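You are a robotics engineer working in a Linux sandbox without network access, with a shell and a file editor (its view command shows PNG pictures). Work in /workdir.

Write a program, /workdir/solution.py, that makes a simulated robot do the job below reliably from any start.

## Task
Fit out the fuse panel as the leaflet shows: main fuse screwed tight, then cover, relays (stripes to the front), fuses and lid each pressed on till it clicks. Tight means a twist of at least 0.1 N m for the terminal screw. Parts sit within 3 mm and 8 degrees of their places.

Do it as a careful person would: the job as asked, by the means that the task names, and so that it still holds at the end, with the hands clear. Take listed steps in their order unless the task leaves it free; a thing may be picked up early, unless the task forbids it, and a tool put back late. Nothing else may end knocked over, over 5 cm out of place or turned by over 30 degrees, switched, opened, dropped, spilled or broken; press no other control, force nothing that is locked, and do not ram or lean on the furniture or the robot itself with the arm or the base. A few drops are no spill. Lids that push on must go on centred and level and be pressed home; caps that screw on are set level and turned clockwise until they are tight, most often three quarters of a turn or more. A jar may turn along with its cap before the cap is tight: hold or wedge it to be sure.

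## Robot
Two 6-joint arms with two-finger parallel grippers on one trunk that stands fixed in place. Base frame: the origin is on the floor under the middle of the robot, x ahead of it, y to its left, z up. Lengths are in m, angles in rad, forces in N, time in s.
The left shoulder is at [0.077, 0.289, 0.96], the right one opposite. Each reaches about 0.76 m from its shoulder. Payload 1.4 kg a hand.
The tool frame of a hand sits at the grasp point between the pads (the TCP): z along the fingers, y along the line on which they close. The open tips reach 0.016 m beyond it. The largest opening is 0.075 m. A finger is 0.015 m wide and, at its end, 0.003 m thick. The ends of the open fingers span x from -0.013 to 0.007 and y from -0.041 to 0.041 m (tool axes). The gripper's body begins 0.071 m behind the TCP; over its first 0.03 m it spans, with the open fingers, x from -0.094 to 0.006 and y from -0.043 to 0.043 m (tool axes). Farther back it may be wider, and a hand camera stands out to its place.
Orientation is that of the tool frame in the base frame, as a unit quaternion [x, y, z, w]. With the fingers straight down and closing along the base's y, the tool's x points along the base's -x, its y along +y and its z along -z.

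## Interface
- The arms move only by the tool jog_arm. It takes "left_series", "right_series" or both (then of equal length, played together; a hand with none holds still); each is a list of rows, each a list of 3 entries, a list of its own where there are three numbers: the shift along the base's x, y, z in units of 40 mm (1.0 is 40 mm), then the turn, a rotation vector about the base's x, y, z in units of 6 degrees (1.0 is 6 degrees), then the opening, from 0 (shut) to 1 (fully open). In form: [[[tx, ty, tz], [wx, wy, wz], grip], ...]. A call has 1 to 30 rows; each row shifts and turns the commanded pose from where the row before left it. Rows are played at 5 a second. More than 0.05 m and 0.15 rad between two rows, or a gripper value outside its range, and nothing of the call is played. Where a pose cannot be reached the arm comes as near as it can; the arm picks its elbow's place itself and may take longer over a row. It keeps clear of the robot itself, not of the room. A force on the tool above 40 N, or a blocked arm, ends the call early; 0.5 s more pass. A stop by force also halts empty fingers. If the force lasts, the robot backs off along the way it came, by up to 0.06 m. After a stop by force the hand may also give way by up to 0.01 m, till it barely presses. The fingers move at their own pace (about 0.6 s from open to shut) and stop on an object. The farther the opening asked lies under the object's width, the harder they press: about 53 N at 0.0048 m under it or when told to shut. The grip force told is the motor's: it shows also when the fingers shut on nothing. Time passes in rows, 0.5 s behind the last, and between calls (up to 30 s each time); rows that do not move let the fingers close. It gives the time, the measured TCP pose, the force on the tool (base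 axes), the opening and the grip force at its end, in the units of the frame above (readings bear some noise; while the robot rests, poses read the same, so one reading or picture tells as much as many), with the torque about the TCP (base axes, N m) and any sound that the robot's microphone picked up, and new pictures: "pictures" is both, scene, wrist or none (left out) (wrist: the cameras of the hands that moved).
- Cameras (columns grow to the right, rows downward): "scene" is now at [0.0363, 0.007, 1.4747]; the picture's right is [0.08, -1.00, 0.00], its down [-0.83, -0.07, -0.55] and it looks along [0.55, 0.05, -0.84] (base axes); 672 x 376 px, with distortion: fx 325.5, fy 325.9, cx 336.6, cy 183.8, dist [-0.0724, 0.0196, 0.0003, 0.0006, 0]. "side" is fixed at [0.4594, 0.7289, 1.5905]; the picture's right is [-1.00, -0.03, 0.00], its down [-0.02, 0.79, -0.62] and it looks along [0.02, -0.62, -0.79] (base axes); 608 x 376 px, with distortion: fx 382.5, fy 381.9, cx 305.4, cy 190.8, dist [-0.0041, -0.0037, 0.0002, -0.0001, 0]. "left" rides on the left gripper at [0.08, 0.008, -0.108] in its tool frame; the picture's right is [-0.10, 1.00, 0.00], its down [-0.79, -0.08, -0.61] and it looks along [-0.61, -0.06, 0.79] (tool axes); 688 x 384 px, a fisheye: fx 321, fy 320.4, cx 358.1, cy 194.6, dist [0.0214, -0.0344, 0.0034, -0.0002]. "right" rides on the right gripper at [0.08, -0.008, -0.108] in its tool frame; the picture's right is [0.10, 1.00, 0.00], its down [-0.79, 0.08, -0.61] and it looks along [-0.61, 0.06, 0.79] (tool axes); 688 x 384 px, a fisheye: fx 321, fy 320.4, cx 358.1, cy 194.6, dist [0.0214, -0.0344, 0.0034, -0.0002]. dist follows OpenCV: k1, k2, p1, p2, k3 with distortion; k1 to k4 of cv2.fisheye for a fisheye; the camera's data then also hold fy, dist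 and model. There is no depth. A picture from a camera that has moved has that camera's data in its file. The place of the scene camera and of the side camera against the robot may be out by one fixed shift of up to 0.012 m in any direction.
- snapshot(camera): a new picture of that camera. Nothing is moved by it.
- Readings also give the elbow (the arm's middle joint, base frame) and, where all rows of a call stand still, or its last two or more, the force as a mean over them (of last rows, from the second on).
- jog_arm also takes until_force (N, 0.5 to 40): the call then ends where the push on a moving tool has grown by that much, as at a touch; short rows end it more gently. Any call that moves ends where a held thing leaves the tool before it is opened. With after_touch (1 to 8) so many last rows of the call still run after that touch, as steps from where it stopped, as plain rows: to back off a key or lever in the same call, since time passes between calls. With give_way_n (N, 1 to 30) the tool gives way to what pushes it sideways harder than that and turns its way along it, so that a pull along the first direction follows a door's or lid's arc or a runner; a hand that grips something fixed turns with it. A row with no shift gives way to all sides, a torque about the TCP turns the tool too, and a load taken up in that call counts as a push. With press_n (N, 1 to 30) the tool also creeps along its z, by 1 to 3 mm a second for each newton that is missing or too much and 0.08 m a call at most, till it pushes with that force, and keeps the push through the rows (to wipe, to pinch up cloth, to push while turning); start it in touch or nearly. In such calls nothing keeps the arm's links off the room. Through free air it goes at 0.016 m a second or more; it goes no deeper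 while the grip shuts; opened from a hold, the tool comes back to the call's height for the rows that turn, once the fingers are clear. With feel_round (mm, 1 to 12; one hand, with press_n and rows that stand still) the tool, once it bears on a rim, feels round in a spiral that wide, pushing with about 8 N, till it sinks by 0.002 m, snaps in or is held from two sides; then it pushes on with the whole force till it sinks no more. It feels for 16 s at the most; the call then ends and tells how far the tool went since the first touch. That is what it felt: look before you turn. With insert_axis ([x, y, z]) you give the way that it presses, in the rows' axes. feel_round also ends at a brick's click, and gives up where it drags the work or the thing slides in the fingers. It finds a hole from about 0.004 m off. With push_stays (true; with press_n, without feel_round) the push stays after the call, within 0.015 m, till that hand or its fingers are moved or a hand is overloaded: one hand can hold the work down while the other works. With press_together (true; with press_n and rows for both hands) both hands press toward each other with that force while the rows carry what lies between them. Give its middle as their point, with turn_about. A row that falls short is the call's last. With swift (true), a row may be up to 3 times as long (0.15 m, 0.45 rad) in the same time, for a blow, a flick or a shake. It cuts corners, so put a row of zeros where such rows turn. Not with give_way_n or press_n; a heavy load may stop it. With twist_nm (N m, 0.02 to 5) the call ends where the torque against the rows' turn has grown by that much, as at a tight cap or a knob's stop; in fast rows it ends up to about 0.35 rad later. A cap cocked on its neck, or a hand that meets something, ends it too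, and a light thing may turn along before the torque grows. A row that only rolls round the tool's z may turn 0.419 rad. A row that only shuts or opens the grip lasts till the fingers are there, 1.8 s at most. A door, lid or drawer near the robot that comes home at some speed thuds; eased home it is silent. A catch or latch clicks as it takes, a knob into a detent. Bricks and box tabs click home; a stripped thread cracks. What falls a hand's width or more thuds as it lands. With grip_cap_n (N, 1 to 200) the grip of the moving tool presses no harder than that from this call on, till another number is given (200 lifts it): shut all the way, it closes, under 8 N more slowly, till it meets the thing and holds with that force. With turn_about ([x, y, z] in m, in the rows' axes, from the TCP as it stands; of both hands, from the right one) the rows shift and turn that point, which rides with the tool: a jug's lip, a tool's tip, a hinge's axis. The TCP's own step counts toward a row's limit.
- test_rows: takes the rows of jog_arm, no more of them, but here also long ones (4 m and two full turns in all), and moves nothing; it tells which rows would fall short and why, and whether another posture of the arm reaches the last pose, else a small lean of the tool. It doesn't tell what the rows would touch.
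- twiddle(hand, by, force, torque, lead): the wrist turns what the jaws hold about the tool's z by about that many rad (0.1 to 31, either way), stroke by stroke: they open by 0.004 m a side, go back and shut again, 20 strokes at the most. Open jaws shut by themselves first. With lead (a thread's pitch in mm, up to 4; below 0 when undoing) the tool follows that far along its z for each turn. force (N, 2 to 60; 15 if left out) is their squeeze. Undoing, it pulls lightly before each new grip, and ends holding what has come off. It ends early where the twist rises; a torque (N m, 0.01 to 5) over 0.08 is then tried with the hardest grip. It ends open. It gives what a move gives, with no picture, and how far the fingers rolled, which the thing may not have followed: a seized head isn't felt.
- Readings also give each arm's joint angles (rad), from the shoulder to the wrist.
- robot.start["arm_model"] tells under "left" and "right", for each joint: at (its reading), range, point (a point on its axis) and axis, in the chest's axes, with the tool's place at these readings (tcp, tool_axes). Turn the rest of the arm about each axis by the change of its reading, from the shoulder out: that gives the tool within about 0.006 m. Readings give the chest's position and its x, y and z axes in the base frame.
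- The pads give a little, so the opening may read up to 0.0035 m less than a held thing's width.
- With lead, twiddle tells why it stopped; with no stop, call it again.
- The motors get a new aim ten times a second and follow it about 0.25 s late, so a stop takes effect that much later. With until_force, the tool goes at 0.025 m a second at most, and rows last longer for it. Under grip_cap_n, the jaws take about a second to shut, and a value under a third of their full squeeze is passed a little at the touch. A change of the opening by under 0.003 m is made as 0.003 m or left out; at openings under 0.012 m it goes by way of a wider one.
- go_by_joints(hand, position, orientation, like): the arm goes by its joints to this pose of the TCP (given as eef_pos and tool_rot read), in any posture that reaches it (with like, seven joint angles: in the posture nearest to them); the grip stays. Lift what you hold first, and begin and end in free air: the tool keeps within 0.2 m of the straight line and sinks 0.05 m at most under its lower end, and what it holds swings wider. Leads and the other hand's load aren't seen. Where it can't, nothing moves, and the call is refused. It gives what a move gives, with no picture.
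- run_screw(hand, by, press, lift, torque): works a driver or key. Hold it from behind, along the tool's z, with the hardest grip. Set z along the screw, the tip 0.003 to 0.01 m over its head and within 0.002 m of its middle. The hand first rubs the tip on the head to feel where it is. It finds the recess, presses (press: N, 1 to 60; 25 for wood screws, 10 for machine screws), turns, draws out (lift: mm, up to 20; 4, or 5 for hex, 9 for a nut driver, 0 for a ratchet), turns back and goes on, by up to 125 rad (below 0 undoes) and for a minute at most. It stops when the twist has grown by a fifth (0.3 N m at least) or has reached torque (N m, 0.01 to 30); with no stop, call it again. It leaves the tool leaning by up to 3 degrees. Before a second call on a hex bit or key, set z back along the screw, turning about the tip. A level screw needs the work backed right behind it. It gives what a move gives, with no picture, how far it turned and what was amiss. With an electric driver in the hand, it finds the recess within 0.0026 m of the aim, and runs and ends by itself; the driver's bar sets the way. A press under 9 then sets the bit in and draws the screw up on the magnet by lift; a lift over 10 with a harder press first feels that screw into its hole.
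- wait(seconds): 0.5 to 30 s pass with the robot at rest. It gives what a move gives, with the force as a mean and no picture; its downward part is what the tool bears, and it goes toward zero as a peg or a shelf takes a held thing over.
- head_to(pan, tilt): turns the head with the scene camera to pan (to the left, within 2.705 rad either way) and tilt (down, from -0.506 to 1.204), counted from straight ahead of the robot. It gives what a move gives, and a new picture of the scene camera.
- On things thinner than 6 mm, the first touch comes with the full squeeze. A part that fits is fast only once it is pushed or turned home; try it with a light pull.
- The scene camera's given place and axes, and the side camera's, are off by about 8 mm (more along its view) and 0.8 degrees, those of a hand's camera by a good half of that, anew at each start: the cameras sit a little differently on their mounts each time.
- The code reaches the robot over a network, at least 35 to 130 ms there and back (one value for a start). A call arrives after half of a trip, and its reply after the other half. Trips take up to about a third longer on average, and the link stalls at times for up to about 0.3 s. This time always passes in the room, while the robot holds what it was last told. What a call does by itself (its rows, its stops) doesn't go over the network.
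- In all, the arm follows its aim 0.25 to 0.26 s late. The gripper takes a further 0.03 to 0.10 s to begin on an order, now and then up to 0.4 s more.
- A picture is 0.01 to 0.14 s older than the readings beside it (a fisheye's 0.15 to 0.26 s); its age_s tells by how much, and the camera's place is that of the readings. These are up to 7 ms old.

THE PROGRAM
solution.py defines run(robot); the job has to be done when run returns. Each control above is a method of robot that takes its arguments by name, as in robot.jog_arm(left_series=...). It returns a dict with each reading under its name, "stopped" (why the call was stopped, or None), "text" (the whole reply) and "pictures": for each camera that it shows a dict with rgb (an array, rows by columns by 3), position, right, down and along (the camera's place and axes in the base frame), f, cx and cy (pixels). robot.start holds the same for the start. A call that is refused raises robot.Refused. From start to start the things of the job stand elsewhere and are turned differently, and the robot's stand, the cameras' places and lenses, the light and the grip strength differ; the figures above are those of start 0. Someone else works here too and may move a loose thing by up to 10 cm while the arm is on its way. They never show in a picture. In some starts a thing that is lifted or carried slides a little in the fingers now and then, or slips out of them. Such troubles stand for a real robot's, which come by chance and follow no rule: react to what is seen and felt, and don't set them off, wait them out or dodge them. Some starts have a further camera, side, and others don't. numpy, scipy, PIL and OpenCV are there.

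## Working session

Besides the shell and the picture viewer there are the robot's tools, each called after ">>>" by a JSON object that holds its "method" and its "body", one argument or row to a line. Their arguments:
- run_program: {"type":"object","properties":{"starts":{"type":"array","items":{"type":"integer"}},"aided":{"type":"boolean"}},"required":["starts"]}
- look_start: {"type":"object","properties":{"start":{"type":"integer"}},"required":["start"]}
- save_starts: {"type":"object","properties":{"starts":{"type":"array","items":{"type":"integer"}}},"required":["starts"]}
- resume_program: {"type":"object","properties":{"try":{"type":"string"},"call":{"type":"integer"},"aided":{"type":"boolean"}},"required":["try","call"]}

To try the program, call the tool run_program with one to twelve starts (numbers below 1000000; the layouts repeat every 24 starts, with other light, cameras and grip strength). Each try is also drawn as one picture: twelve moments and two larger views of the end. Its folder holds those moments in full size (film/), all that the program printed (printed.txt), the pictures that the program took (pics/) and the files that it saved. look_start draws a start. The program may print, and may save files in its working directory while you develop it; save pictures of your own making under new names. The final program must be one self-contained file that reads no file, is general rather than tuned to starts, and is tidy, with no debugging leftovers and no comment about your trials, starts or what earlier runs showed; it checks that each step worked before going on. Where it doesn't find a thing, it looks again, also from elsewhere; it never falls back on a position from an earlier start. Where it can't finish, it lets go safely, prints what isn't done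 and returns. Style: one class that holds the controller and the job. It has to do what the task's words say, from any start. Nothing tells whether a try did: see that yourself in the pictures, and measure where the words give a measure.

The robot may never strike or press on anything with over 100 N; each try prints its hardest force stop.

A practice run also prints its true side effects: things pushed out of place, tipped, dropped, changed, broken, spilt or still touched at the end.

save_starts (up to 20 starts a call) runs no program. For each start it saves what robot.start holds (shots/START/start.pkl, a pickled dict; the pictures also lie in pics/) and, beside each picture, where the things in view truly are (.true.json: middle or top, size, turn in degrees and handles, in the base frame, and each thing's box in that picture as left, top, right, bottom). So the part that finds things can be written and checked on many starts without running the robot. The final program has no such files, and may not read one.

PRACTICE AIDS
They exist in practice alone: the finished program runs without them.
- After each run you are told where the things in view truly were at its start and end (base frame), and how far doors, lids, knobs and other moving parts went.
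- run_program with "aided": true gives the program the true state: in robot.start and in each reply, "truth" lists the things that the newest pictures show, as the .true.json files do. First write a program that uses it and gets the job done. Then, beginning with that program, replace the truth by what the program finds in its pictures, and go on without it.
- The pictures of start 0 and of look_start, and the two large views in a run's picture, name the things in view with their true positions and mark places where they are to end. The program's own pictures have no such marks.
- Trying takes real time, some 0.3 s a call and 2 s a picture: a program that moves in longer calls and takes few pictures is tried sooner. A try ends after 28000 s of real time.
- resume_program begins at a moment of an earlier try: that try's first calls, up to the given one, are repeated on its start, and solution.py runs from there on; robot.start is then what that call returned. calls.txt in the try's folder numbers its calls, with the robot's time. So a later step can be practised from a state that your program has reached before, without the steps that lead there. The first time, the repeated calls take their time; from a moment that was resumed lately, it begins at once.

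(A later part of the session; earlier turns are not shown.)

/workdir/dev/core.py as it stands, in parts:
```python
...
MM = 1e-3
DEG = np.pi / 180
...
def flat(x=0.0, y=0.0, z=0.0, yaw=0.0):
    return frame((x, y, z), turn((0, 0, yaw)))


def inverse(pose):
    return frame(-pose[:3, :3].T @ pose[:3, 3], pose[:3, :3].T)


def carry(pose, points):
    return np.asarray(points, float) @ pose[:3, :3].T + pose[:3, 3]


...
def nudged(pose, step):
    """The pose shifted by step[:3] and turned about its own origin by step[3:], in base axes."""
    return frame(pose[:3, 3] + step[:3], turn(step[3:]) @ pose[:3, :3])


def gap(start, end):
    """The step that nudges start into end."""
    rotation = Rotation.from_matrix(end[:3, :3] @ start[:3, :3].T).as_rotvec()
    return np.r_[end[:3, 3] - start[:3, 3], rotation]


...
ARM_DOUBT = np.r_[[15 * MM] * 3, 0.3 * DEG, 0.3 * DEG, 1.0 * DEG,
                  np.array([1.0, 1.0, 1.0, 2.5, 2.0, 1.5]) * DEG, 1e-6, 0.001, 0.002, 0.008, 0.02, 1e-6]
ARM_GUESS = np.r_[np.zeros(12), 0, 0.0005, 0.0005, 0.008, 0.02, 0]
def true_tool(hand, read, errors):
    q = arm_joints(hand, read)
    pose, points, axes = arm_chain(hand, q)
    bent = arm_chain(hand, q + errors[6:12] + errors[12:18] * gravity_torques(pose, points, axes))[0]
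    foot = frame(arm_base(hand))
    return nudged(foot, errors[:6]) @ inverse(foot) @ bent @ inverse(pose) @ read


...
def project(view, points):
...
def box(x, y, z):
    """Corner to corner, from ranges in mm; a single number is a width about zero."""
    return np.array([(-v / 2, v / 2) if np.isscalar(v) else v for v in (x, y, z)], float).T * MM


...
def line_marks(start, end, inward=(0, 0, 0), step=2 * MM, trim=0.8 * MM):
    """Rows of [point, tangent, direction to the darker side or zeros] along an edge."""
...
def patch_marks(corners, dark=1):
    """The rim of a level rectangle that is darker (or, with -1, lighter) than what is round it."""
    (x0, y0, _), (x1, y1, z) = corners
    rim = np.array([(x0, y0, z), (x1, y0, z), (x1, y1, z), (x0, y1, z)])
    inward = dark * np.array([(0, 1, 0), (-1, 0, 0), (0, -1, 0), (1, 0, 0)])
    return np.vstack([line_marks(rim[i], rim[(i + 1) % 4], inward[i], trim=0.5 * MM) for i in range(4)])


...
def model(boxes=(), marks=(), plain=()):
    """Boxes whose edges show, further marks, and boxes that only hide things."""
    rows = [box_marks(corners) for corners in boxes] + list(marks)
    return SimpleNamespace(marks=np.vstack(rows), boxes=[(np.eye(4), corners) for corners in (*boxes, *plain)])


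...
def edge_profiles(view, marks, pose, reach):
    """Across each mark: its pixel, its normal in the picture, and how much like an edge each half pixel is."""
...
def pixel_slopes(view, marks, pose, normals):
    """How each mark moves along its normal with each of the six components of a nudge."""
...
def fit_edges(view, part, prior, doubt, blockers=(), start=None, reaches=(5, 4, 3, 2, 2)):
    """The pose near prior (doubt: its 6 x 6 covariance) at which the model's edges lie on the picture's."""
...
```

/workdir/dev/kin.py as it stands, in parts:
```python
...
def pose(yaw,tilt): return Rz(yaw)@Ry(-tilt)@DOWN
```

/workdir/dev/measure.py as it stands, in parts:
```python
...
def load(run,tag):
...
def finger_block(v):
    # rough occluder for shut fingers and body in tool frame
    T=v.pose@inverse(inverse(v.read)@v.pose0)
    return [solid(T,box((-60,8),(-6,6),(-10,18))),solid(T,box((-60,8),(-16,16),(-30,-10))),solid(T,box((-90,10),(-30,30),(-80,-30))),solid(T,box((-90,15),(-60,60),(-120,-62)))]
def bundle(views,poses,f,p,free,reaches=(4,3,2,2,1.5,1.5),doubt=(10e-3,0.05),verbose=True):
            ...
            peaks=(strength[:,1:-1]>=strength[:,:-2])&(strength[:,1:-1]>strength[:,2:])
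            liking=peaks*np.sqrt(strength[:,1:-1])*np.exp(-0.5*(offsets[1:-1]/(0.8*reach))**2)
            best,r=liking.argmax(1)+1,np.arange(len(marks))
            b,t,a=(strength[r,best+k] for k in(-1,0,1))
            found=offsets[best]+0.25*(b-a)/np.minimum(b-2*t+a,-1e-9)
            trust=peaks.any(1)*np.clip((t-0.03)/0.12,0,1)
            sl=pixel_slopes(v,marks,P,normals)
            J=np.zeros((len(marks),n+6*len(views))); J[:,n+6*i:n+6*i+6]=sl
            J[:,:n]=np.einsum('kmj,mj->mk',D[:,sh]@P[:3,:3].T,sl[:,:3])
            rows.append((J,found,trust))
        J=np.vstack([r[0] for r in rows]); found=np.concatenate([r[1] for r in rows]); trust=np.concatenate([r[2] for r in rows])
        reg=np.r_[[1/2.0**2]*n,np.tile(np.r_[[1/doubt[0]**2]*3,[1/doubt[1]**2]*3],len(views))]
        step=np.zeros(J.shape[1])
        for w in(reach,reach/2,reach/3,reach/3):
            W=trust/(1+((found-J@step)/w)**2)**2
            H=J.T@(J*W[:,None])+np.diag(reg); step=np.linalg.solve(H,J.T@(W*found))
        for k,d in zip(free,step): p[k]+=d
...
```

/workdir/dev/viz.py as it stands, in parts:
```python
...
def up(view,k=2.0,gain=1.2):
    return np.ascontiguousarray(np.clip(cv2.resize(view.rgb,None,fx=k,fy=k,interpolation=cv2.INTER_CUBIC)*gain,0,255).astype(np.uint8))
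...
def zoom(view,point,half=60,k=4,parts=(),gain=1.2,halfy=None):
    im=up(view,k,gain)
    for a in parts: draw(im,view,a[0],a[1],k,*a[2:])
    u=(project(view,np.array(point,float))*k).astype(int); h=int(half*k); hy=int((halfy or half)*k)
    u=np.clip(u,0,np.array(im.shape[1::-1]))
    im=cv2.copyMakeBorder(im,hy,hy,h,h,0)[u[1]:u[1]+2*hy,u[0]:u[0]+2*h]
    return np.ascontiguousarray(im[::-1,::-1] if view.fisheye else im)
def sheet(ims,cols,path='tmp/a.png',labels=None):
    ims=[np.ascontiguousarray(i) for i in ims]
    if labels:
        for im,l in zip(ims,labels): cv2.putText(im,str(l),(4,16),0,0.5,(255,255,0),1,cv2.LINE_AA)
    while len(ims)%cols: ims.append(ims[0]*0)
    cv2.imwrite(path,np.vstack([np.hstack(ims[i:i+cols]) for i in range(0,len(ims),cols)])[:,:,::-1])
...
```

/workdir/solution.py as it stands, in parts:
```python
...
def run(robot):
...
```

View /workdir/tmp/a.png

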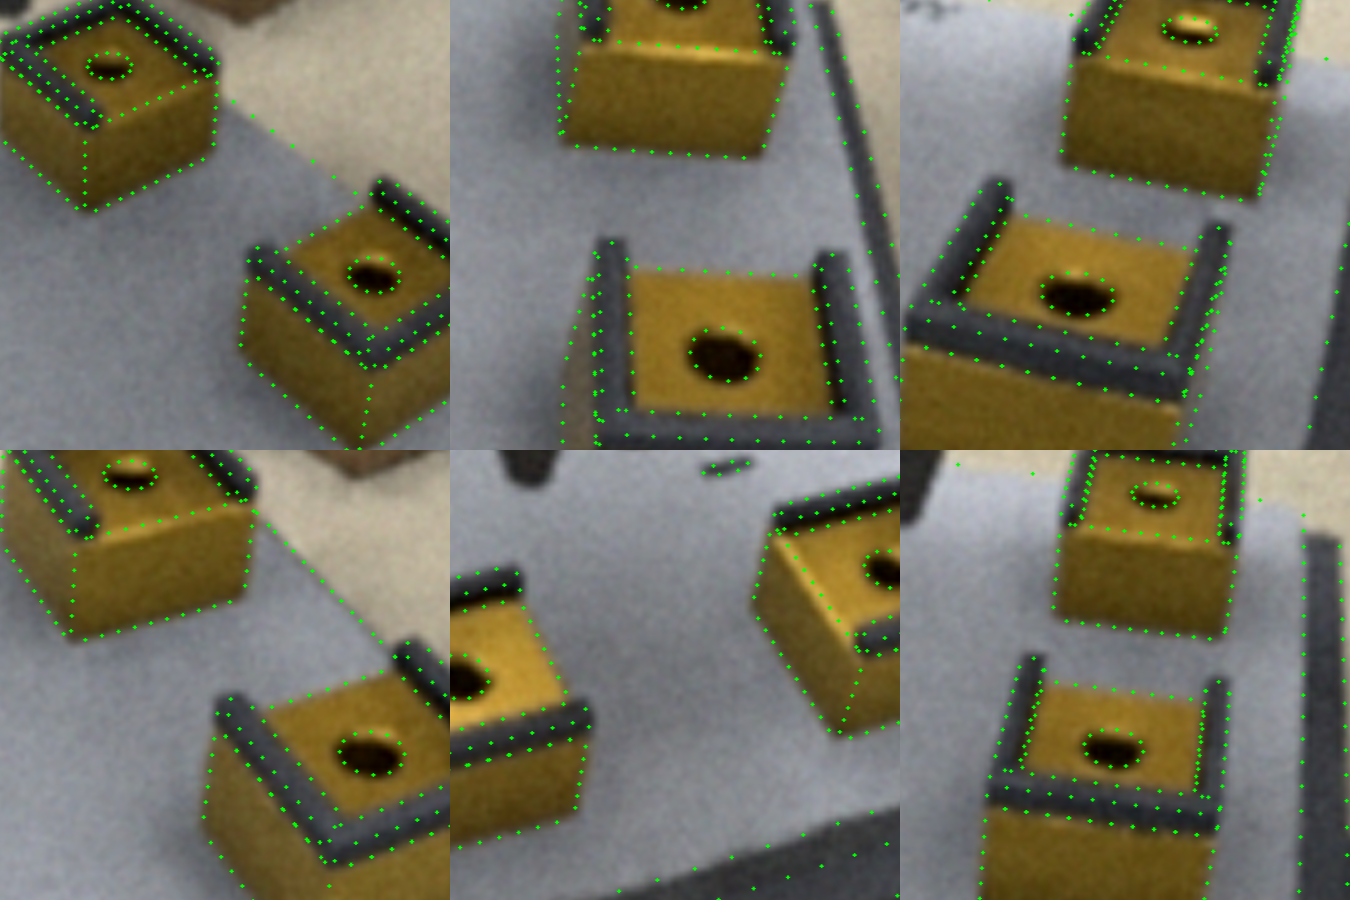

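```bash
cd /workdir; cat > dev/est.py <<'E'
from core import *

CAMERA_PLACE = {"right": (0.0797, -0.0078, -0.1075), "left": (0.0798, 0.0078, -0.1059)}
JITTER = np.diag(np.r_[[0.7 * MM] * 3, [0.15 * DEG] * 3] ** 2)


def lever(origin, point):
    """Carries a nudge about origin over to the same motion as a nudge about point."""
    matrix = np.eye(6)
    matrix[:3, 3:] = np.cross(point - origin, np.eye(3))
    return matrix


class Eye:
    def __init__(self, hand, mount):
        self.hand, self.mount = hand, mount
        self.errors = np.r_[ARM_GUESS, np.zeros(6)]
        self.doubt = np.diag(np.r_[ARM_DOUBT, [4 * MM] * 3, [0.5 * DEG] * 3] ** 2)

    def tool(self, read):
        return true_tool(self.hand, read, self.errors)

    def camera(self, read, errors=None):
        errors = self.errors if errors is None else errors
        return true_tool(self.hand, read, errors) @ nudged(self.mount, errors[18:])

    def look(self, view, read, part, prior, own, start=None, reaches=(5, 4, 3, 2, 2), blockers=()):
        view.pose = self.camera(read)
        slopes = np.array([gap(view.pose, self.camera(read, self.errors + 1e-6 * row)) / 1e-6 for row in np.eye(24)]).T
        over = -lever(view.pose[:3, 3], prior[:3, 3])
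        slopes = over @ slopes
        doubt = slopes @ self.doubt @ slopes.T + over @ JITTER @ over.T + own
        fit = fit_edges(view, part, prior, doubt, blockers, start, reaches)
        if fit.match > 0.45:
            gain = self.doubt @ -slopes.T @ np.linalg.inv(doubt)
            after = np.linalg.inv(np.linalg.inv(doubt) + fit.information)
            self.errors = self.errors - gain @ gap(prior, fit.pose)
            self.doubt = self.doubt - gain @ (doubt - after) @ gain.T
            relative = inverse(view.pose) @ fit.pose
            view.pose = self.camera(read)
            fit.pose = view.pose @ relative
        return fit
E
cat > dev/models.py <<'E'
from core import *
def panel_model():
    marks = [patch_marks(box((x + dx - 4.1, x + dx + 4.1), (y - 0.9, y + 0.9), 0))
             for y in (112, 81, 50, 19) for x in (24, -24) for dx in (8.2, -8.2)]
    marks += [patch_marks(box((x + dx - a, x + dx + a), (y + dy - b, y + dy + b), 0))
              for y in (-24, -70) for x in (24, -24)
              for dx, dy, a, b in ((7.9, 0, 0.9, 3.3), (-8, 0, 3.3, 0.9), (0, 8.4, 3.3, 0.9), (0, -8.4, 3.3, 0.9))]
    marks += [patch_marks(box(104, 268, 0), -1)]
    posts = [box(x, (-123.8, -102.1), (0, 14.3)) for x in ((15.9, 36.8), (-36.8, -15.9))]
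    return model([box(117.4, 281.2, (-28.1, -8.4)), *posts], marks,
                 [box(104, 268, (-8.4, 0)), *[box(x, (-123.8, -102.1), (14.4, 17)) for x in ((15.9, 36.8), (-36.8, -15.9))]])
PANEL = panel_model()
E
cat > tmp/t8.py <<'E'
import sys; sys.path.insert(0,'/workdir/dev')
from measure import *
from est import *
from models import *
res=pickle.load(open('tmp/panelposes.pkl','rb'))
print(lever(np.zeros(3),np.array([1.,0,0]))@[0,0,0,0,0,1])
eyes={}
for run,C in(('007_start16',(0.46,0.02)),('006_start10',(0.515,0.05))):
  V=load(run,'cal'); A=flat(*C,0.768); E={}
  for i,CP in res[run]:
    v=V[i]; h=v.hand
    if h not in E: E[h]=Eye(h,inverse(v.read)@v.pose0)
    e=E[h]; v.pose=e.camera(v.read); v.blockers=finger_block(v)
    pre=gap(A,v.pose@CP)
    fit=e.look(v,v.read,PANEL,A,np.zeros((6,6)),start=v.pose@CP)
    if run.startswith('007') or i%3==0: print(i,h,np.r_[pre[:3]*1e3,pre[3:]/DEG],round(fit.match,2),fit.count,gap(A,fit.pose)*np.r_[[1e3]*3,[1/DEG]*3])
  for h in E: print(h,E[h].errors[:3]*1e3,E[h].errors[3:12]/DEG,E[h].errors[12:18]*1e3,E[h].errors[18:21]*1e3,E[h].errors[21:]/DEG,np.sqrt(np.diag(E[h].doubt))[18:21]*1e3)
  eyes[run]=E
pickle.dump(eyes,open('tmp/eyes.pkl','wb'))
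E
python tmp/t8.py
```

```text
[0. 1. 0. 0. 0. 1.]
0 right [  2.56 -21.69 -12.86  -2.05   4.28   0.29] 0.85 264 [0.36 0.5  0.11 0.04 0.04 0.  ]
1 right [-1.03  0.83 -0.45  0.31 -1.08  0.21] 0.9 245 [-0.18  0.19 -0.01  0.01  0.01 -0.02]
2 right [ 0.53  2.29 -0.16  0.26  0.56  0.04] 0.86 376 [ 0.04  0.13 -0.13  0.01  0.03 -0.01]
3 right [ 1.81 -1.31 -0.94  0.1  -0.12 -0.32] 0.78 218 [ 0.36 -0.18 -0.2  -0.01  0.05 -0.08]
4 right [ 0.71  0.61 -0.25 -0.05  0.01 -0.21] 0.78 378 [ 0.15  0.27 -0.06 -0.05 -0.05 -0.02]
5 right [ 1.31 -1.07 -0.4   0.29 -0.31 -0.12] 0.86 287 [ 0.9  -0.83  0.05  0.   -0.08 -0.09]
6 right [ 0.35 -0.62  0.23  0.31 -0.58 -0.03] 0.84 184 [ 0.1  -0.37  0.42  0.01 -0.03 -0.05]
7 left [ -3.25 -20.69   9.1   -2.69  -1.14   1.29] 0.95 400 [-0.4  -0.25 -0.55 -0.02  0.02 -0.02]
8 left [ 1.45 -2.96 -0.29 -0.07 -0.43  0.02] 0.93 274 [ 0.28 -0.68 -0.18 -0.09 -0.05 -0.04]
9 left [-1.5   0.2   0.25  0.01 -0.12  0.18] 0.86 309 [-0.2   0.17  0.07 -0.   -0.05  0.05]
11 left [ 2.96  1.63 -0.38 -0.19 -0.03  0.02] 0.92 394 [ 0.34  0.2  -0.04 -0.02 -0.02  0.05]
12 left [ 0.66 -0.19  0.25  0.07 -0.1   0.03] 0.86 347 [ 0.28 -0.07  0.12 -0.01  0.   -0.  ]
13 left [ 1.55  2.39 -0.38 -0.07 -0.03  0.24] 0.92 387 [ 1.06  1.61 -0.04  0.07 -0.08  0.2 ]
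right [-21.02   5.63  -0.94] [-0.13 -0.14  0.06  0.07 -0.51 -0.09 -3.86 -0.2   0.33] [ 0.    0.33  0.61  9.03 18.21  0.  ] [ 0.72  1.18 -3.82] [ 0.37 -0.05 -0.01] [0.97 1.13 2.09]
left [ 5.76  9.69 -3.74] [ 0.26 -0.16 -0.27  0.27  0.01 -0.2   2.52  1.63 -0.75] [ 0.    0.45  0.43 10.63 16.37  0.  ] [-7.95 -1.05  3.84] [-0.03 -0.16  0.07] [0.92 1.42 2.61]
0 right [-1.7   8.86  0.99  3.04 -0.67  1.52] 0.83 295 [ 0.03  0.05 -0.06  0.01 -0.01  0.03]
3 right [ 1.98 -1.58 -0.53 -0.25  0.19 -0.22] 0.76 178 [ 0.62 -0.68 -0.32 -0.06 -0.03 -0.12]
12 right [ 0.45 -0.24 -1.46 -0.11  0.15 -0.02] 0.68 272 [ 0.31 -0.52 -0.88 -0.1   0.02 -0.07]
15 right [ 0.06 -0.57 -1.23 -0.17  0.08 -0.2 ] 0.82 327 [-0.04 -0.61 -0.53 -0.06  0.03 -0.09]
18 right [ 0.43 -0.59 -0.83  0.07  0.41 -0.15] 0.88 350 [ 0.25 -0.59 -0.53 -0.02  0.02 -0.1 ]
21 right [ 0.32 -0.58 -0.27  0.07  0.17 -0.21] 0.88 431 [ 0.31 -0.52 -0.2  -0.03 -0.04 -0.11]
27 left [-0.24 -0.82 -0.69 -0.08 -0.12 -0.12] 0.82 293 [-0.17 -0.14 -0.38 -0.   -0.02 -0.04]
30 left [-0.36  0.33  0.3  -0.1   0.11 -0.18] 0.89 268 [-0.25  0.13  0.23 -0.12  0.04 -0.02]
33 left [-0.85 -2.05  0.07  0.02  0.18 -0.18] 0.93 224 [-0.53 -1.21  0.1  -0.03  0.07 -0.13]
36 left [-0.56 -1.44  0.44  0.05  0.09 -0.19] 0.94 365 [-0.57 -1.22  0.33 -0.04 -0.02 -0.17]
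39 left [ 0.15  0.76 -0.35  0.32  0.64  0.22] 0.96 220 [-0.06  0.74 -0.56  0.1   0.1   0.06]
42 left [ 0.46  2.09 -0.81  0.3   0.01  0.11] 0.92 286 [ 0.42  1.22 -0.6   0.1  -0.03  0.03]
right [ 5.94 -7.17 -3.2 ] [-0.31 -0.38  0.18  0.04  0.25 -0.4   2.12  1.89  1.57] [ 0.    0.43  0.3   5.91 16.81  0.  ] [-8.18  4.29 -1.14] [-0.23 -0.21  0.05] [0.81 1.06 1.43]
left [ -7.59 -10.05  -2.23] [ 0.41 -0.54  0.23 -0.23  0.09 -0.16 -1.23 -0.76  0.87] [ 0.    0.43 -0.32  8.87 20.52  0.  ] [-4.44 -0.57 -0.53] [ 0.44 -0.09 -0.09] [0.68 1.11 1.15]
```

```bash
cd /workdir; cat > tmp/t9.py <<'E'
import sys; sys.path.insert(0,'/workdir/dev')
from measure import *
ims=[]
for run in('006_start16','006_start1','006_start10'):
    for v in load(run,'fing'):
        print(run,v.hand,v.r[v.hand+'_opening'],end=' ')
        if v.r[v.hand+'_opening']<0.002:
            g=v.rgb.mean(2); print()
        else: print()
V=load('006_start1','fing')
R=[v for v in V if v.hand=='right']
def g(v): return np.clip(255*(v.rgb/255)**0.55,0,255)
out=[]
for v in R[:2]:
    v.rgb=g(v); im=up(v,3,1.0)[::-1,::-1]; out.append(im[60:780,300:1700])
sheet(out,1)
E
python tmp/t9.py
```

```text
006_start16 right 0.0749 
006_start16 right 0.038 
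006_start16 right 0.0 
006_start16 left 0.0749 
006_start16 left 0.038 
006_start16 left 0.0 
006_start1 right 0.0751 
006_start1 right 0.0381 
006_start1 right 0.0 
006_start1 left 0.0751 
006_start1 left 0.0381 
006_start1 left 0.0 
006_start10 right 0.075 
006_start10 right 0.0379 
006_start10 right 0.0 
006_start10 left 0.075 
006_start10 left 0.0379 
006_start10 left 0.0 
```

View /workdir/tmp/a.png

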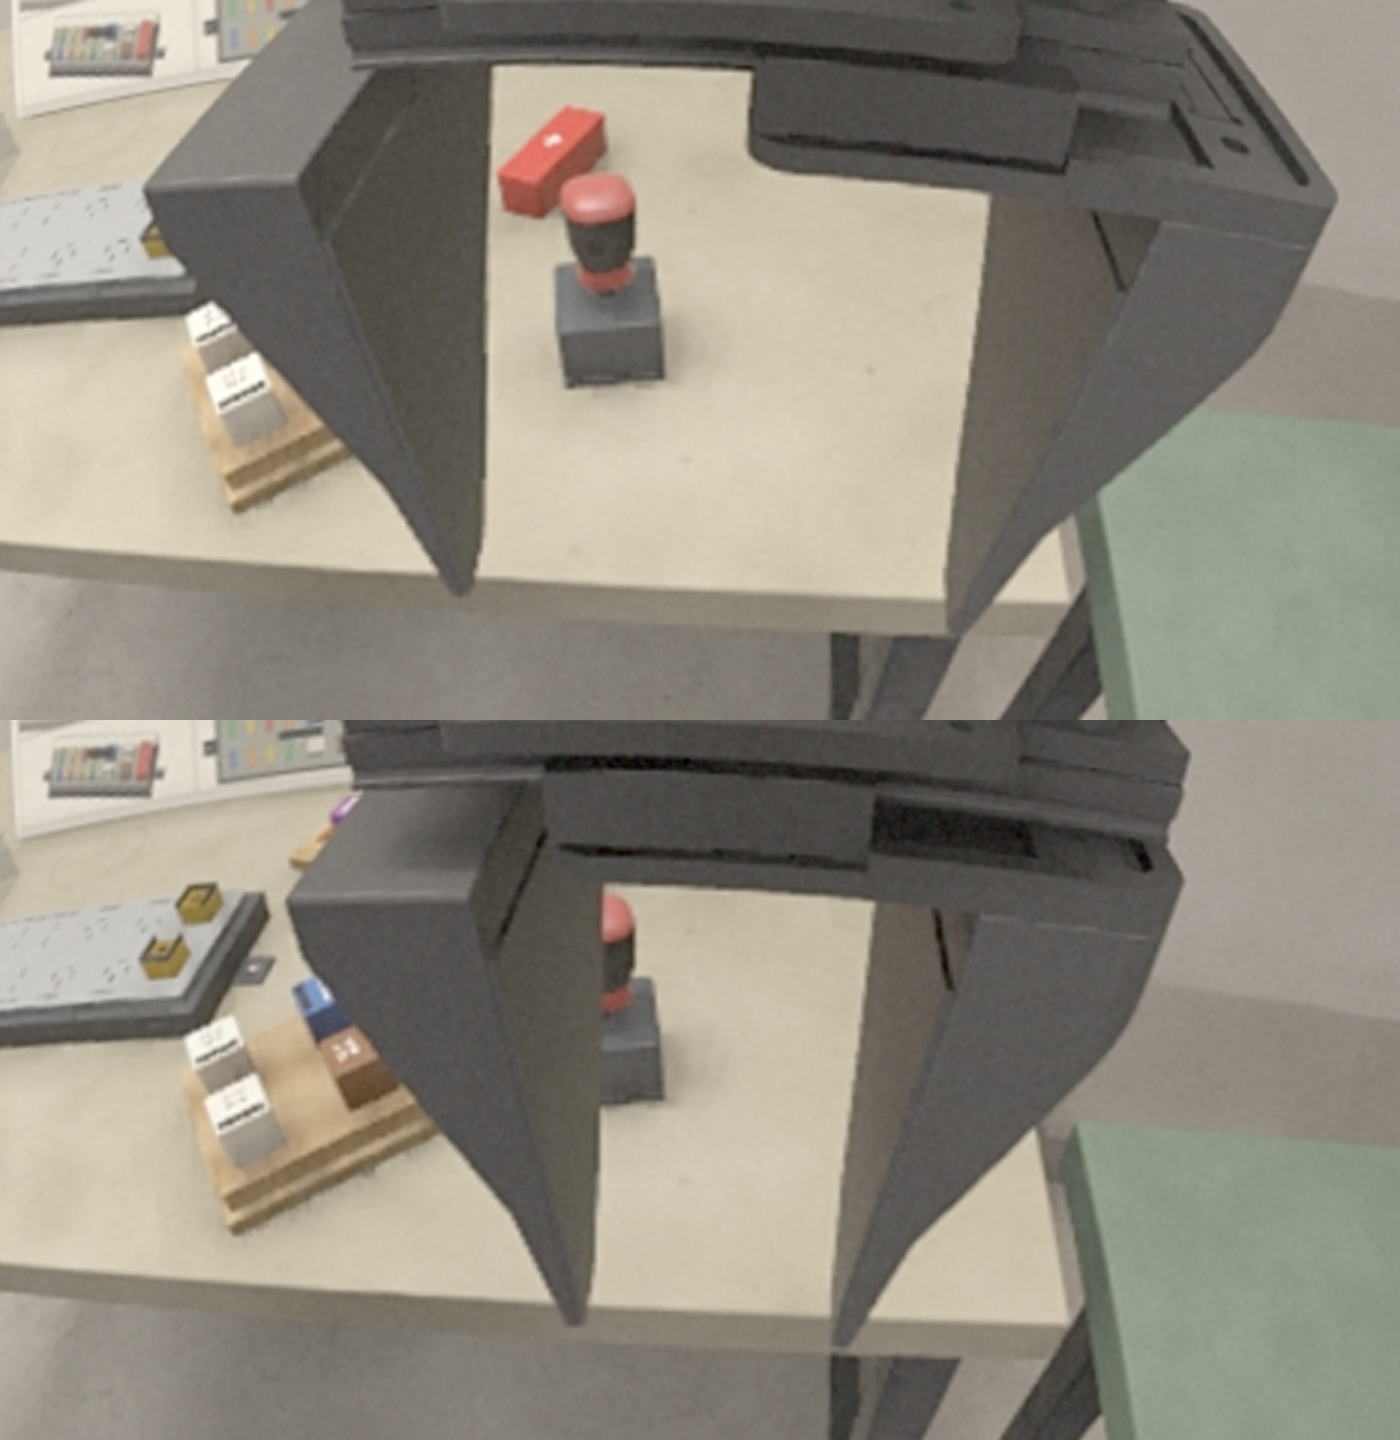

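```bash
cd /workdir; cat > tmp/m_fing.py <<'E'
import sys; sys.path.insert(0,'/workdir/dev')
from measure import *
from scipy.optimize import least_squares
V=[v for v in load('006_start1','fing') if v.hand=='right']
def px(X,Y): return np.array([687-((X+300.5)/3-.5),383-((Y+60.5)/3-.5)])
obs={'tip':[(460,595),(955,630),(575,605),(843,625)],'knee':[(385,485),(1050,530),(515,495),(912,528)],'sh':[(165,240),(1275,335),(303,240),(1125,310)],'top':[(145,188),(1315,250),(290,185),(1160,215)],'far':[(485,540),(947,575),(597,545),(833,570)],'intop':[(298,180),(1160,220),(470,182),(975,195)]}
v=V[0]; v.pose=inverse(v.read)@v.pose0; print(v.pose)
for k,o in obs.items():
    def r(x): return np.concatenate([project(v,np.array([x[0],s*(op/2+x[1]),x[2]])*MM)-px(*u) for u,s,op in zip(o,(1,-1,1,-1),(75,75,38,38))])
    s=least_squares(r,[6,3,0]); print(k,s.x,s.fun)
for run in('006_start16','006_start1','006_start10'):
    for v in load(run,'fing')[::3]:
        m=inverse(v.read)@v.pose0; print(run,v.hand,m[:3,3]*1e3,Rotation.from_matrix(m[:3,:3]).as_rotvec()*100)
E
python tmp/m_fing.py
```

```text
[[ 0.1  -0.79 -0.61  0.08]
 [ 1.    0.08  0.06 -0.01]
 [-0.   -0.61  0.79 -0.11]
 [ 0.    0.    0.    1.  ]]
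tip [-9.62  6.86 41.48] [-0.06  0.83  5.17 -0.74  6.15  1.05  1.14 -0.11]
knee [-9.05 13.73  9.28] [ 0.95  0.45  8.44 -1.15  8.07  0.97  0.67  1.14]
sh [ -2.5   29.26 -43.3 ] [ 0.23 -4.07  3.9   4.32  4.69 -3.07  0.16  2.98]
top [ -6.08  31.27 -51.73] [ 0.56  1.71  7.01 -0.27  7.49  3.39  1.55 -3.46]
far [-21.92   5.04  40.95] [ 0.58  0.45  6.46  0.27  6.68 -0.57  0.68  0.99]
intop [ -8.09  10.45 -50.19] [ 1.19  1.55 10.55 -0.98 10.21  3.28  1.3  -2.21]
006_start16 right [  79.88   -7.11 -107.41] [-53.58 -48.41 141.52]
006_start16 left [  79.19    7.84 -105.85] [-49.66 -54.84 160.27]
006_start1 right [  80.69   -7.51 -107.56] [-53.48 -48.21 141.46]
006_start1 left [  79.7     8.54 -105.69] [-49.65 -54.89 160.05]
006_start10 right [  81.1    -8.49 -106.01] [-53.35 -48.24 141.43]
006_start10 left [  80.1     7.38 -105.41] [-49.62 -54.59 160.1 ]
```

```bash
cd /workdir; cat >> tmp/m_fing.py <<'E'
names=list(obs); base=v0=inverse(V[0].read)@V[0].pose0; v=V[0]
def r(x):
    v.pose=nudged(base,np.r_[x[:3]*MM,x[3:6]*DEG]); X=x[6:].reshape(-1,3)
    return np.r_[np.concatenate([project(v,np.array([a[0],s*(op/2+a[1]),a[2]])*MM)-px(*u) for a,k in zip(X,names) for u,s,op in zip(obs[k],(1,-1,1,-1),(75,75,38,38))]),x[:3]/4,x[3:6]/0.5]
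s=least_squares(r,np.r_[np.zeros(6),np.tile([6,3,0],6)],loss='soft_l1'); print(s.x[:6]); print(dict(zip(names,s.x[6:].reshape(-1,3)))); print(s.fun)
E
python tmp/m_fing.py | tail -5
cat > tmp/t10.py <<'E'
import sys; sys.path.insert(0,'/workdir/dev')
from measure import *
V=load('007_start16','mutual'); out=[]
for v in V:
    print(v.hand,v.r['left_eef_pos'],v.r['left_opening'],v.r['right_eef_pos'])
    v.rgb=np.clip(255*(v.rgb/255)**0.55,0,255)
    out.append(zoom(v,np.array(v.r['left_eef_pos'])+[0,0,0.02],110,3,gain=1))
sheet(out,2)
E
python tmp/t10.py
```

```text
006_start10 left [  80.1     7.38 -105.41] [-49.62 -54.59 160.1 ]
[ 0.    2.65  0.   -0.29 -0.    0.27]
{'tip': array([ 4.08,  1.62, 18.82]), 'knee': array([ 4.44,  7.36, -8.43]), 'sh': array([  9.5 ,  21.25, -51.74]), 'top': array([  4.96,  23.73, -58.87]), 'far': array([-6.18, -0.07, 18.16]), 'intop': array([  3.63,   5.27, -57.94])}
[-0.61  0.2  -1.71 -0.64 -0.32  0.13  0.1   0.09  0.33 -0.21  1.26 -0.8   0.68  0.08  0.06  1.69 -0.24 -7.41 -3.49  2.12 -3.23 -6.17 -0.5   1.45 -0.16  0.5  -0.28 -0.43 -0.07  2.78  0.18 -2.69  0.01
 -0.19  0.09  0.28  0.29 -1.44  0.05  1.15  0.3   1.02  2.13 -0.93  1.21  3.13  0.34 -1.34  0.    0.66  0.   -0.58 -0.    0.55]
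right [0.3993, 0.0704, 0.9307] 0.0749 [0.3993, -0.0301, 0.9291]
right [0.3994, 0.0712, 0.9296] 0.0 [0.3994, -0.0301, 0.9291]
right [0.3994, 0.0713, 0.9297] 0.0 [0.3997, -0.0014, 0.9193]
right [0.3993, 0.0712, 0.9297] 0.0 [0.3395, -0.0498, 0.9976]
```

View /workdir/tmp/a.png

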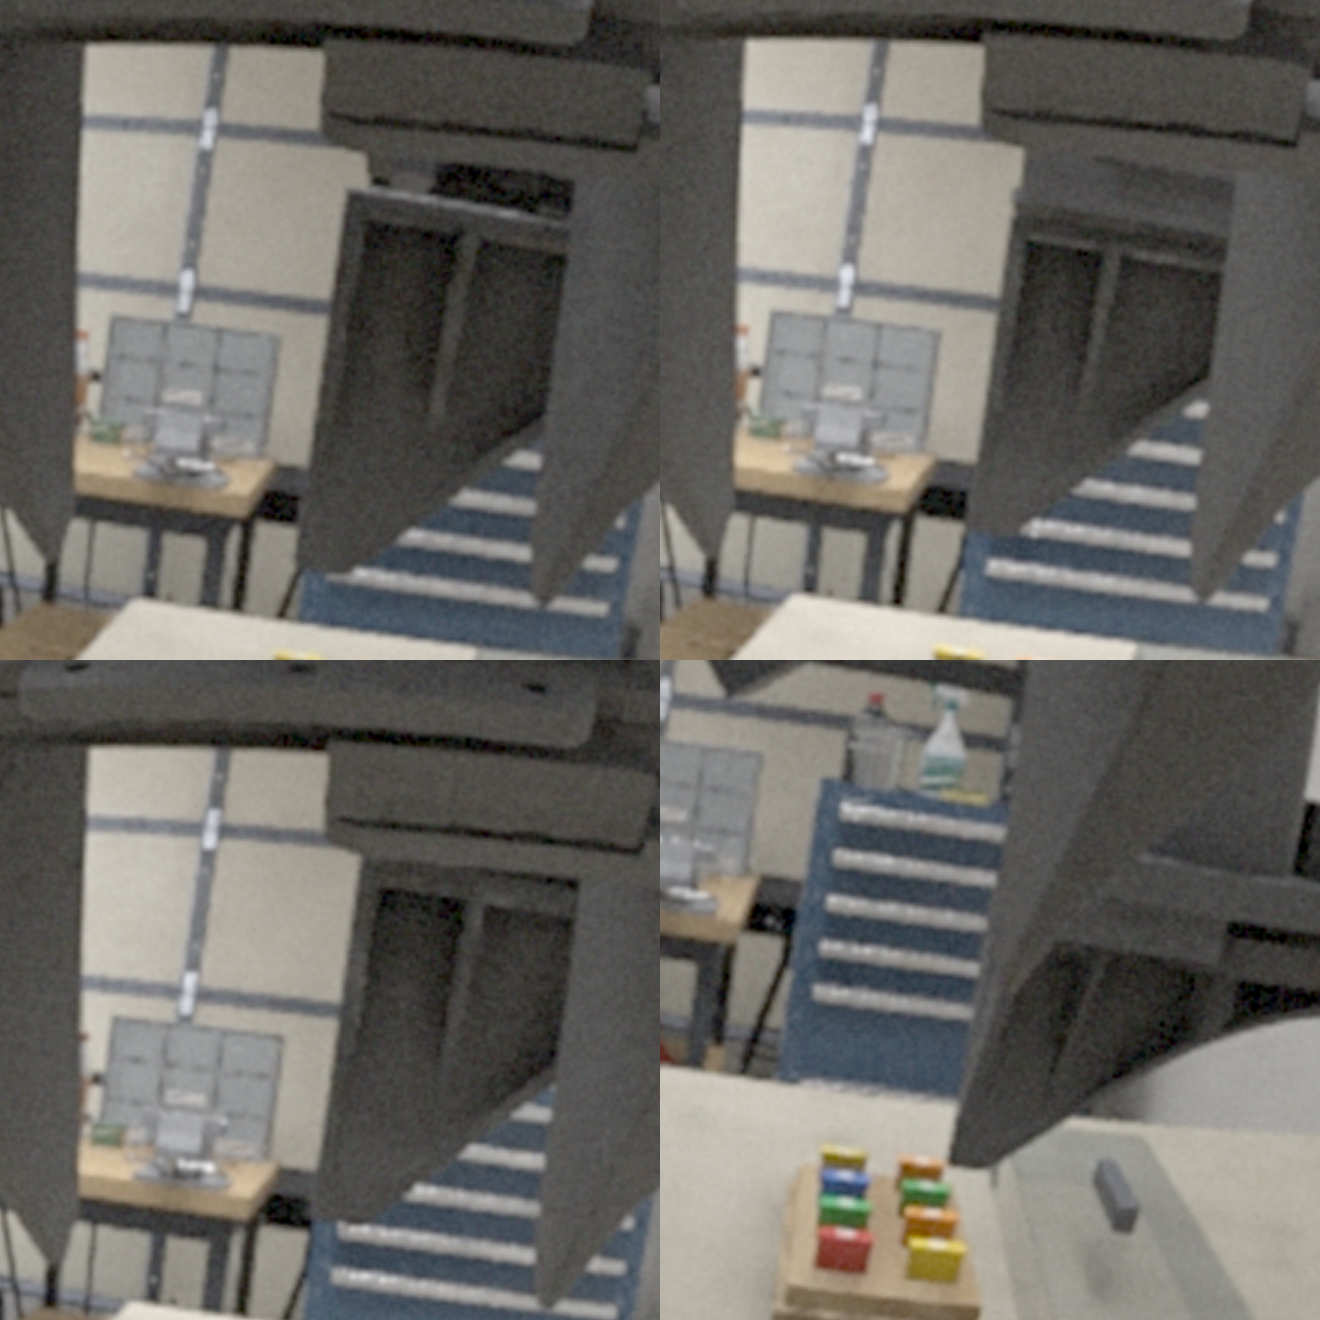

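```bash
cd /workdir; cat > tmp/m_fing2.py <<'E'
import sys; sys.path.insert(0,'/workdir/dev')
from measure import *
import measure
measure.finger_block=lambda v:[]
G=[]
for run in('006_start16','006_start1','006_start10'):
    V=load(run,'fing')
    for h in('right','left'): G.append([v for v in V if v.hand==h][:2])
def fingers(p,op):
    p=SimpleNamespace(**p); marks=[]
    for s in(1,-1):
        P=lambda x,t,z:np.array([x,s*(op/2+t),z])*MM
        tip,knee,sh=P(6,p.t0,16),P(6,p.t1,p.z1),P(6,p.t2,-45)
        far,back=P(p.xf,0,16),P(p.xg,p.tg,-30)
        marks+=[line_marks(tip,knee,(0,-s,0),1.5*MM,1.5*MM),line_marks(knee,sh,(0,-s,0),2*MM,1.5*MM),line_marks(far,back,(0,s,0),2*MM,2*MM),line_marks(P(6,0,16),far,(0,s,0),1.5*MM,1.5*MM),line_marks(P(6,0,16),tip,(0,0,-1),0.6*MM,0.5*MM)]
    return model(marks=marks)
p=dict(t0=2.5,t1=7.4,z1=-9,t2=19.5,xf=-6,xg=-61,tg=2)
free=list(p); n=len(free)
for g in G:
    for v in g: v.pose=inverse(v.read)@v.pose0
T=[np.eye(4) for g in G]
for reach in(14,10,7,5,3,2,2,2,2):
    rows=[]
    for i,g in enumerate(G):
      for v in g:
        op=v.r[v.hand+'_opening']*1e3; M=fingers(p,op); D=[]
        for k in free:
            q=dict(p); q[k]+=1e-4; m2=fingers(q,op).marks; D.append((m2[:,:3]-M.marks[:,:3])/1e-4 if len(m2)==len(M.marks) else 0*M.marks[:,:3])
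        D=np.array(D); marks=M.marks; P=T[i]
        _,normals,offsets,strength=edge_profiles(v,marks,P,reach)
        peaks=(strength[:,1:-1]>=strength[:,:-2])&(strength[:,1:-1]>strength[:,2:])
        liking=peaks*np.sqrt(strength[:,1:-1])*np.exp(-0.5*(offsets[1:-1]/(0.8*reach))**2)
        best,r=liking.argmax(1)+1,np.arange(len(marks))
        b,t,a=(strength[r,best+k] for k in(-1,0,1))
        found=offsets[best]+0.25*(b-a)/np.minimum(b-2*t+a,-1e-9); trust=peaks.any(1)*np.clip((t-0.03)/0.12,0,1)
        sl=pixel_slopes(v,marks,P,normals); J=np.zeros((len(marks),n+6*len(G))); J[:,n+6*i:n+6*i+6]=sl
        J[:,:n]=np.einsum('kmj,mj->mk',D@P[:3,:3].T,sl[:,:3]); rows.append((J,found,trust))
    J=np.vstack([r[0] for r in rows]); found=np.concatenate([r[1] for r in rows]); trust=np.concatenate([r[2] for r in rows])
    reg=np.r_[[1/(2.0 if reach<8 else 0.1)**2]*n,np.tile(np.r_[[1/6e-3**2]*3,[1/0.006**2]*3],len(G))]*0.3; off=np.r_[np.zeros(n),np.concatenate([gap(P,np.eye(4)) for P in T])]
    step=np.zeros(J.shape[1])
    for w in(reach,reach/2,reach/3,reach/3):
        W=trust/(1+((found-J@step)/w)**2)**2; H=J.T@(J*W[:,None])+np.diag(reg); step=np.linalg.solve(H,J.T@(W*found)+reg*off)
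    for k,d in zip(free,step): p[k]+=d
    T=[nudged(P,step[n+6*i:n+6*i+6]) for i,P in enumerate(T)]
e=found-J@step; good=(trust>.15)&(abs(e)<.8); print(good.mean(),np.sqrt((e[good]**2).mean())); print({k:round(float(v),2) for k,v in p.items()})
for g,P in zip(G,T): print(g[0].hand,gap(np.eye(4),P)*np.r_[[1e3]*3,[1/DEG]*3],'camera',(inverse(P)@g[0].pose)[:3,3]*1e3)
ims=[]
for g,P in list(zip(G,T))[:4]:
    v=g[1]; ims.append(zoom(v,[0,0,-0.005],110,3,[(fingers(p,38),P)],gain=1.5,halfy=80))
sheet(ims,2)
E
python tmp/m_fing2.py
```

```text
0.9166666666666666 0.2915678009400557
{'t0': 2.64, 't1': 7.35, 'z1': -10.95, 't2': 21.52, 'xf': -6.0, 'xg': -46.01, 'tg': 1.75}
right [-0.89  0.58  5.02 -0.03 -0.31  0.58] camera [  80.07   -8.43 -112.88]
left [ 8.04  1.39 -5.82  0.21 -0.24 -0.  ] camera [  70.74    6.09 -100.35]
right [-1.73 -2.72  2.94 -0.31 -0.44 -0.5 ] camera [  81.61   -3.47 -111.14]
left [ 3.96 -0.39 -1.09 -0.44 -0.17 -1.2 ] camera [  75.22   11.31 -104.75]
right [ 8.51 -4.83  0.76  0.1  -0.14 -0.23] camera [  72.33   -3.55 -106.94]
left [ 3.13  1.17  0.84 -0.28 -0.17  0.04] camera [  76.66    6.68 -106.45]
```

View /workdir/tmp/a.png

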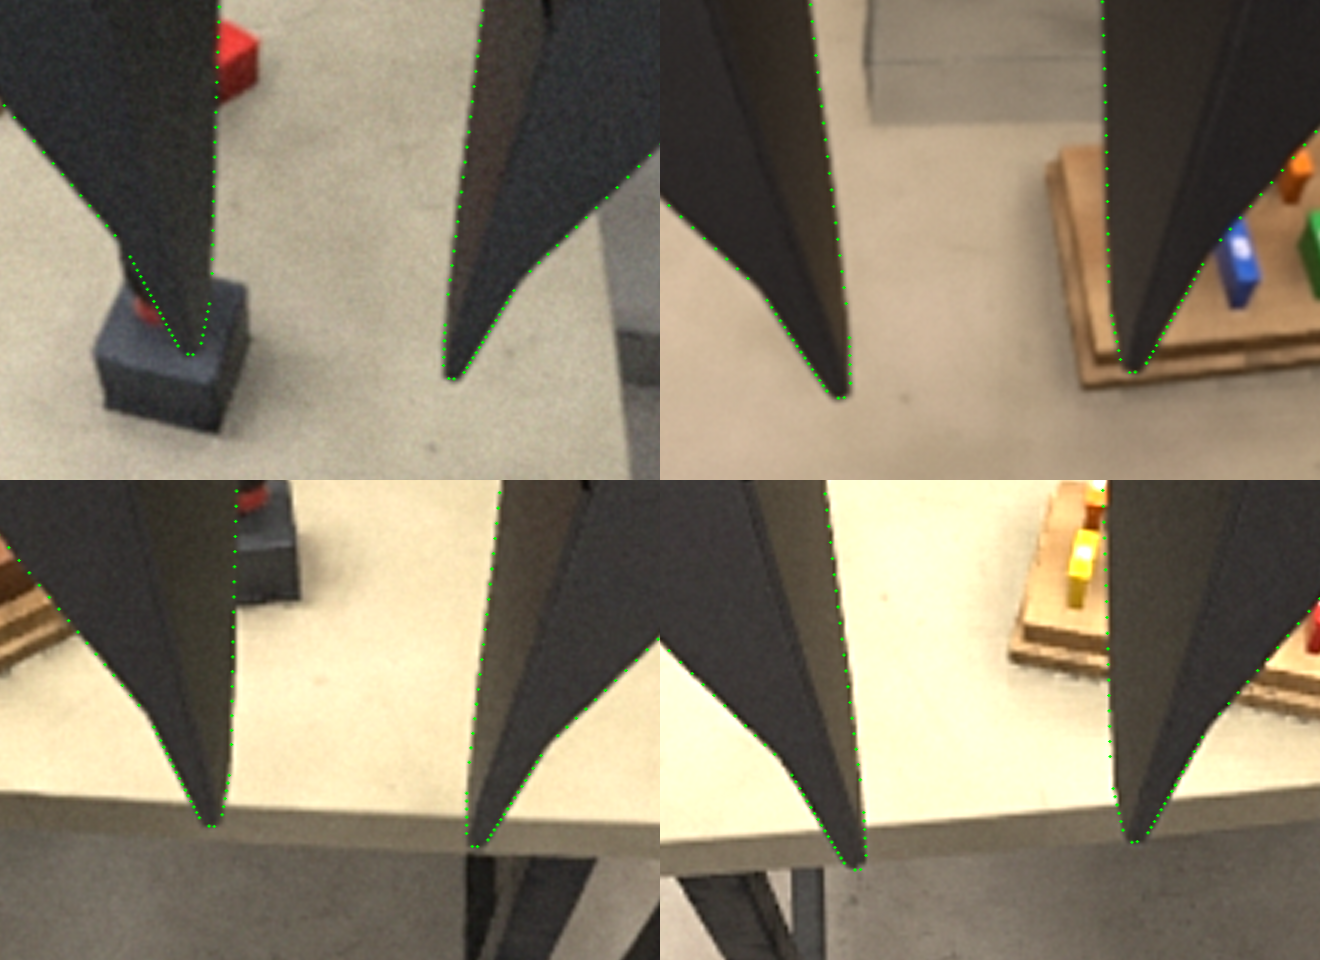

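```bash
cd /workdir; cat > tmp/m_mf.py <<'E'
import sys; sys.path.insert(0,'/workdir/dev')
from measure import *
from est import *
E=pickle.load(open('tmp/eyes.pkl','rb'))['007_start16']
V=load('007_start16','mf')
for v in V: v.pose=E['right'].camera(v.read)
P=flat(0.581,-0.187,0.756,9*DEG)
if __name__=='__main__':
  ims=[]
  for i in (1,2,5,6,7,8):
    v=V[i]; ims.append(zoom(v,carry(P,[0,-0.02,0]),110,3,halfy=75,gain=1.3))
  sheet(ims,2)
E
python tmp/m_mf.py
```

```text
(no output)
```

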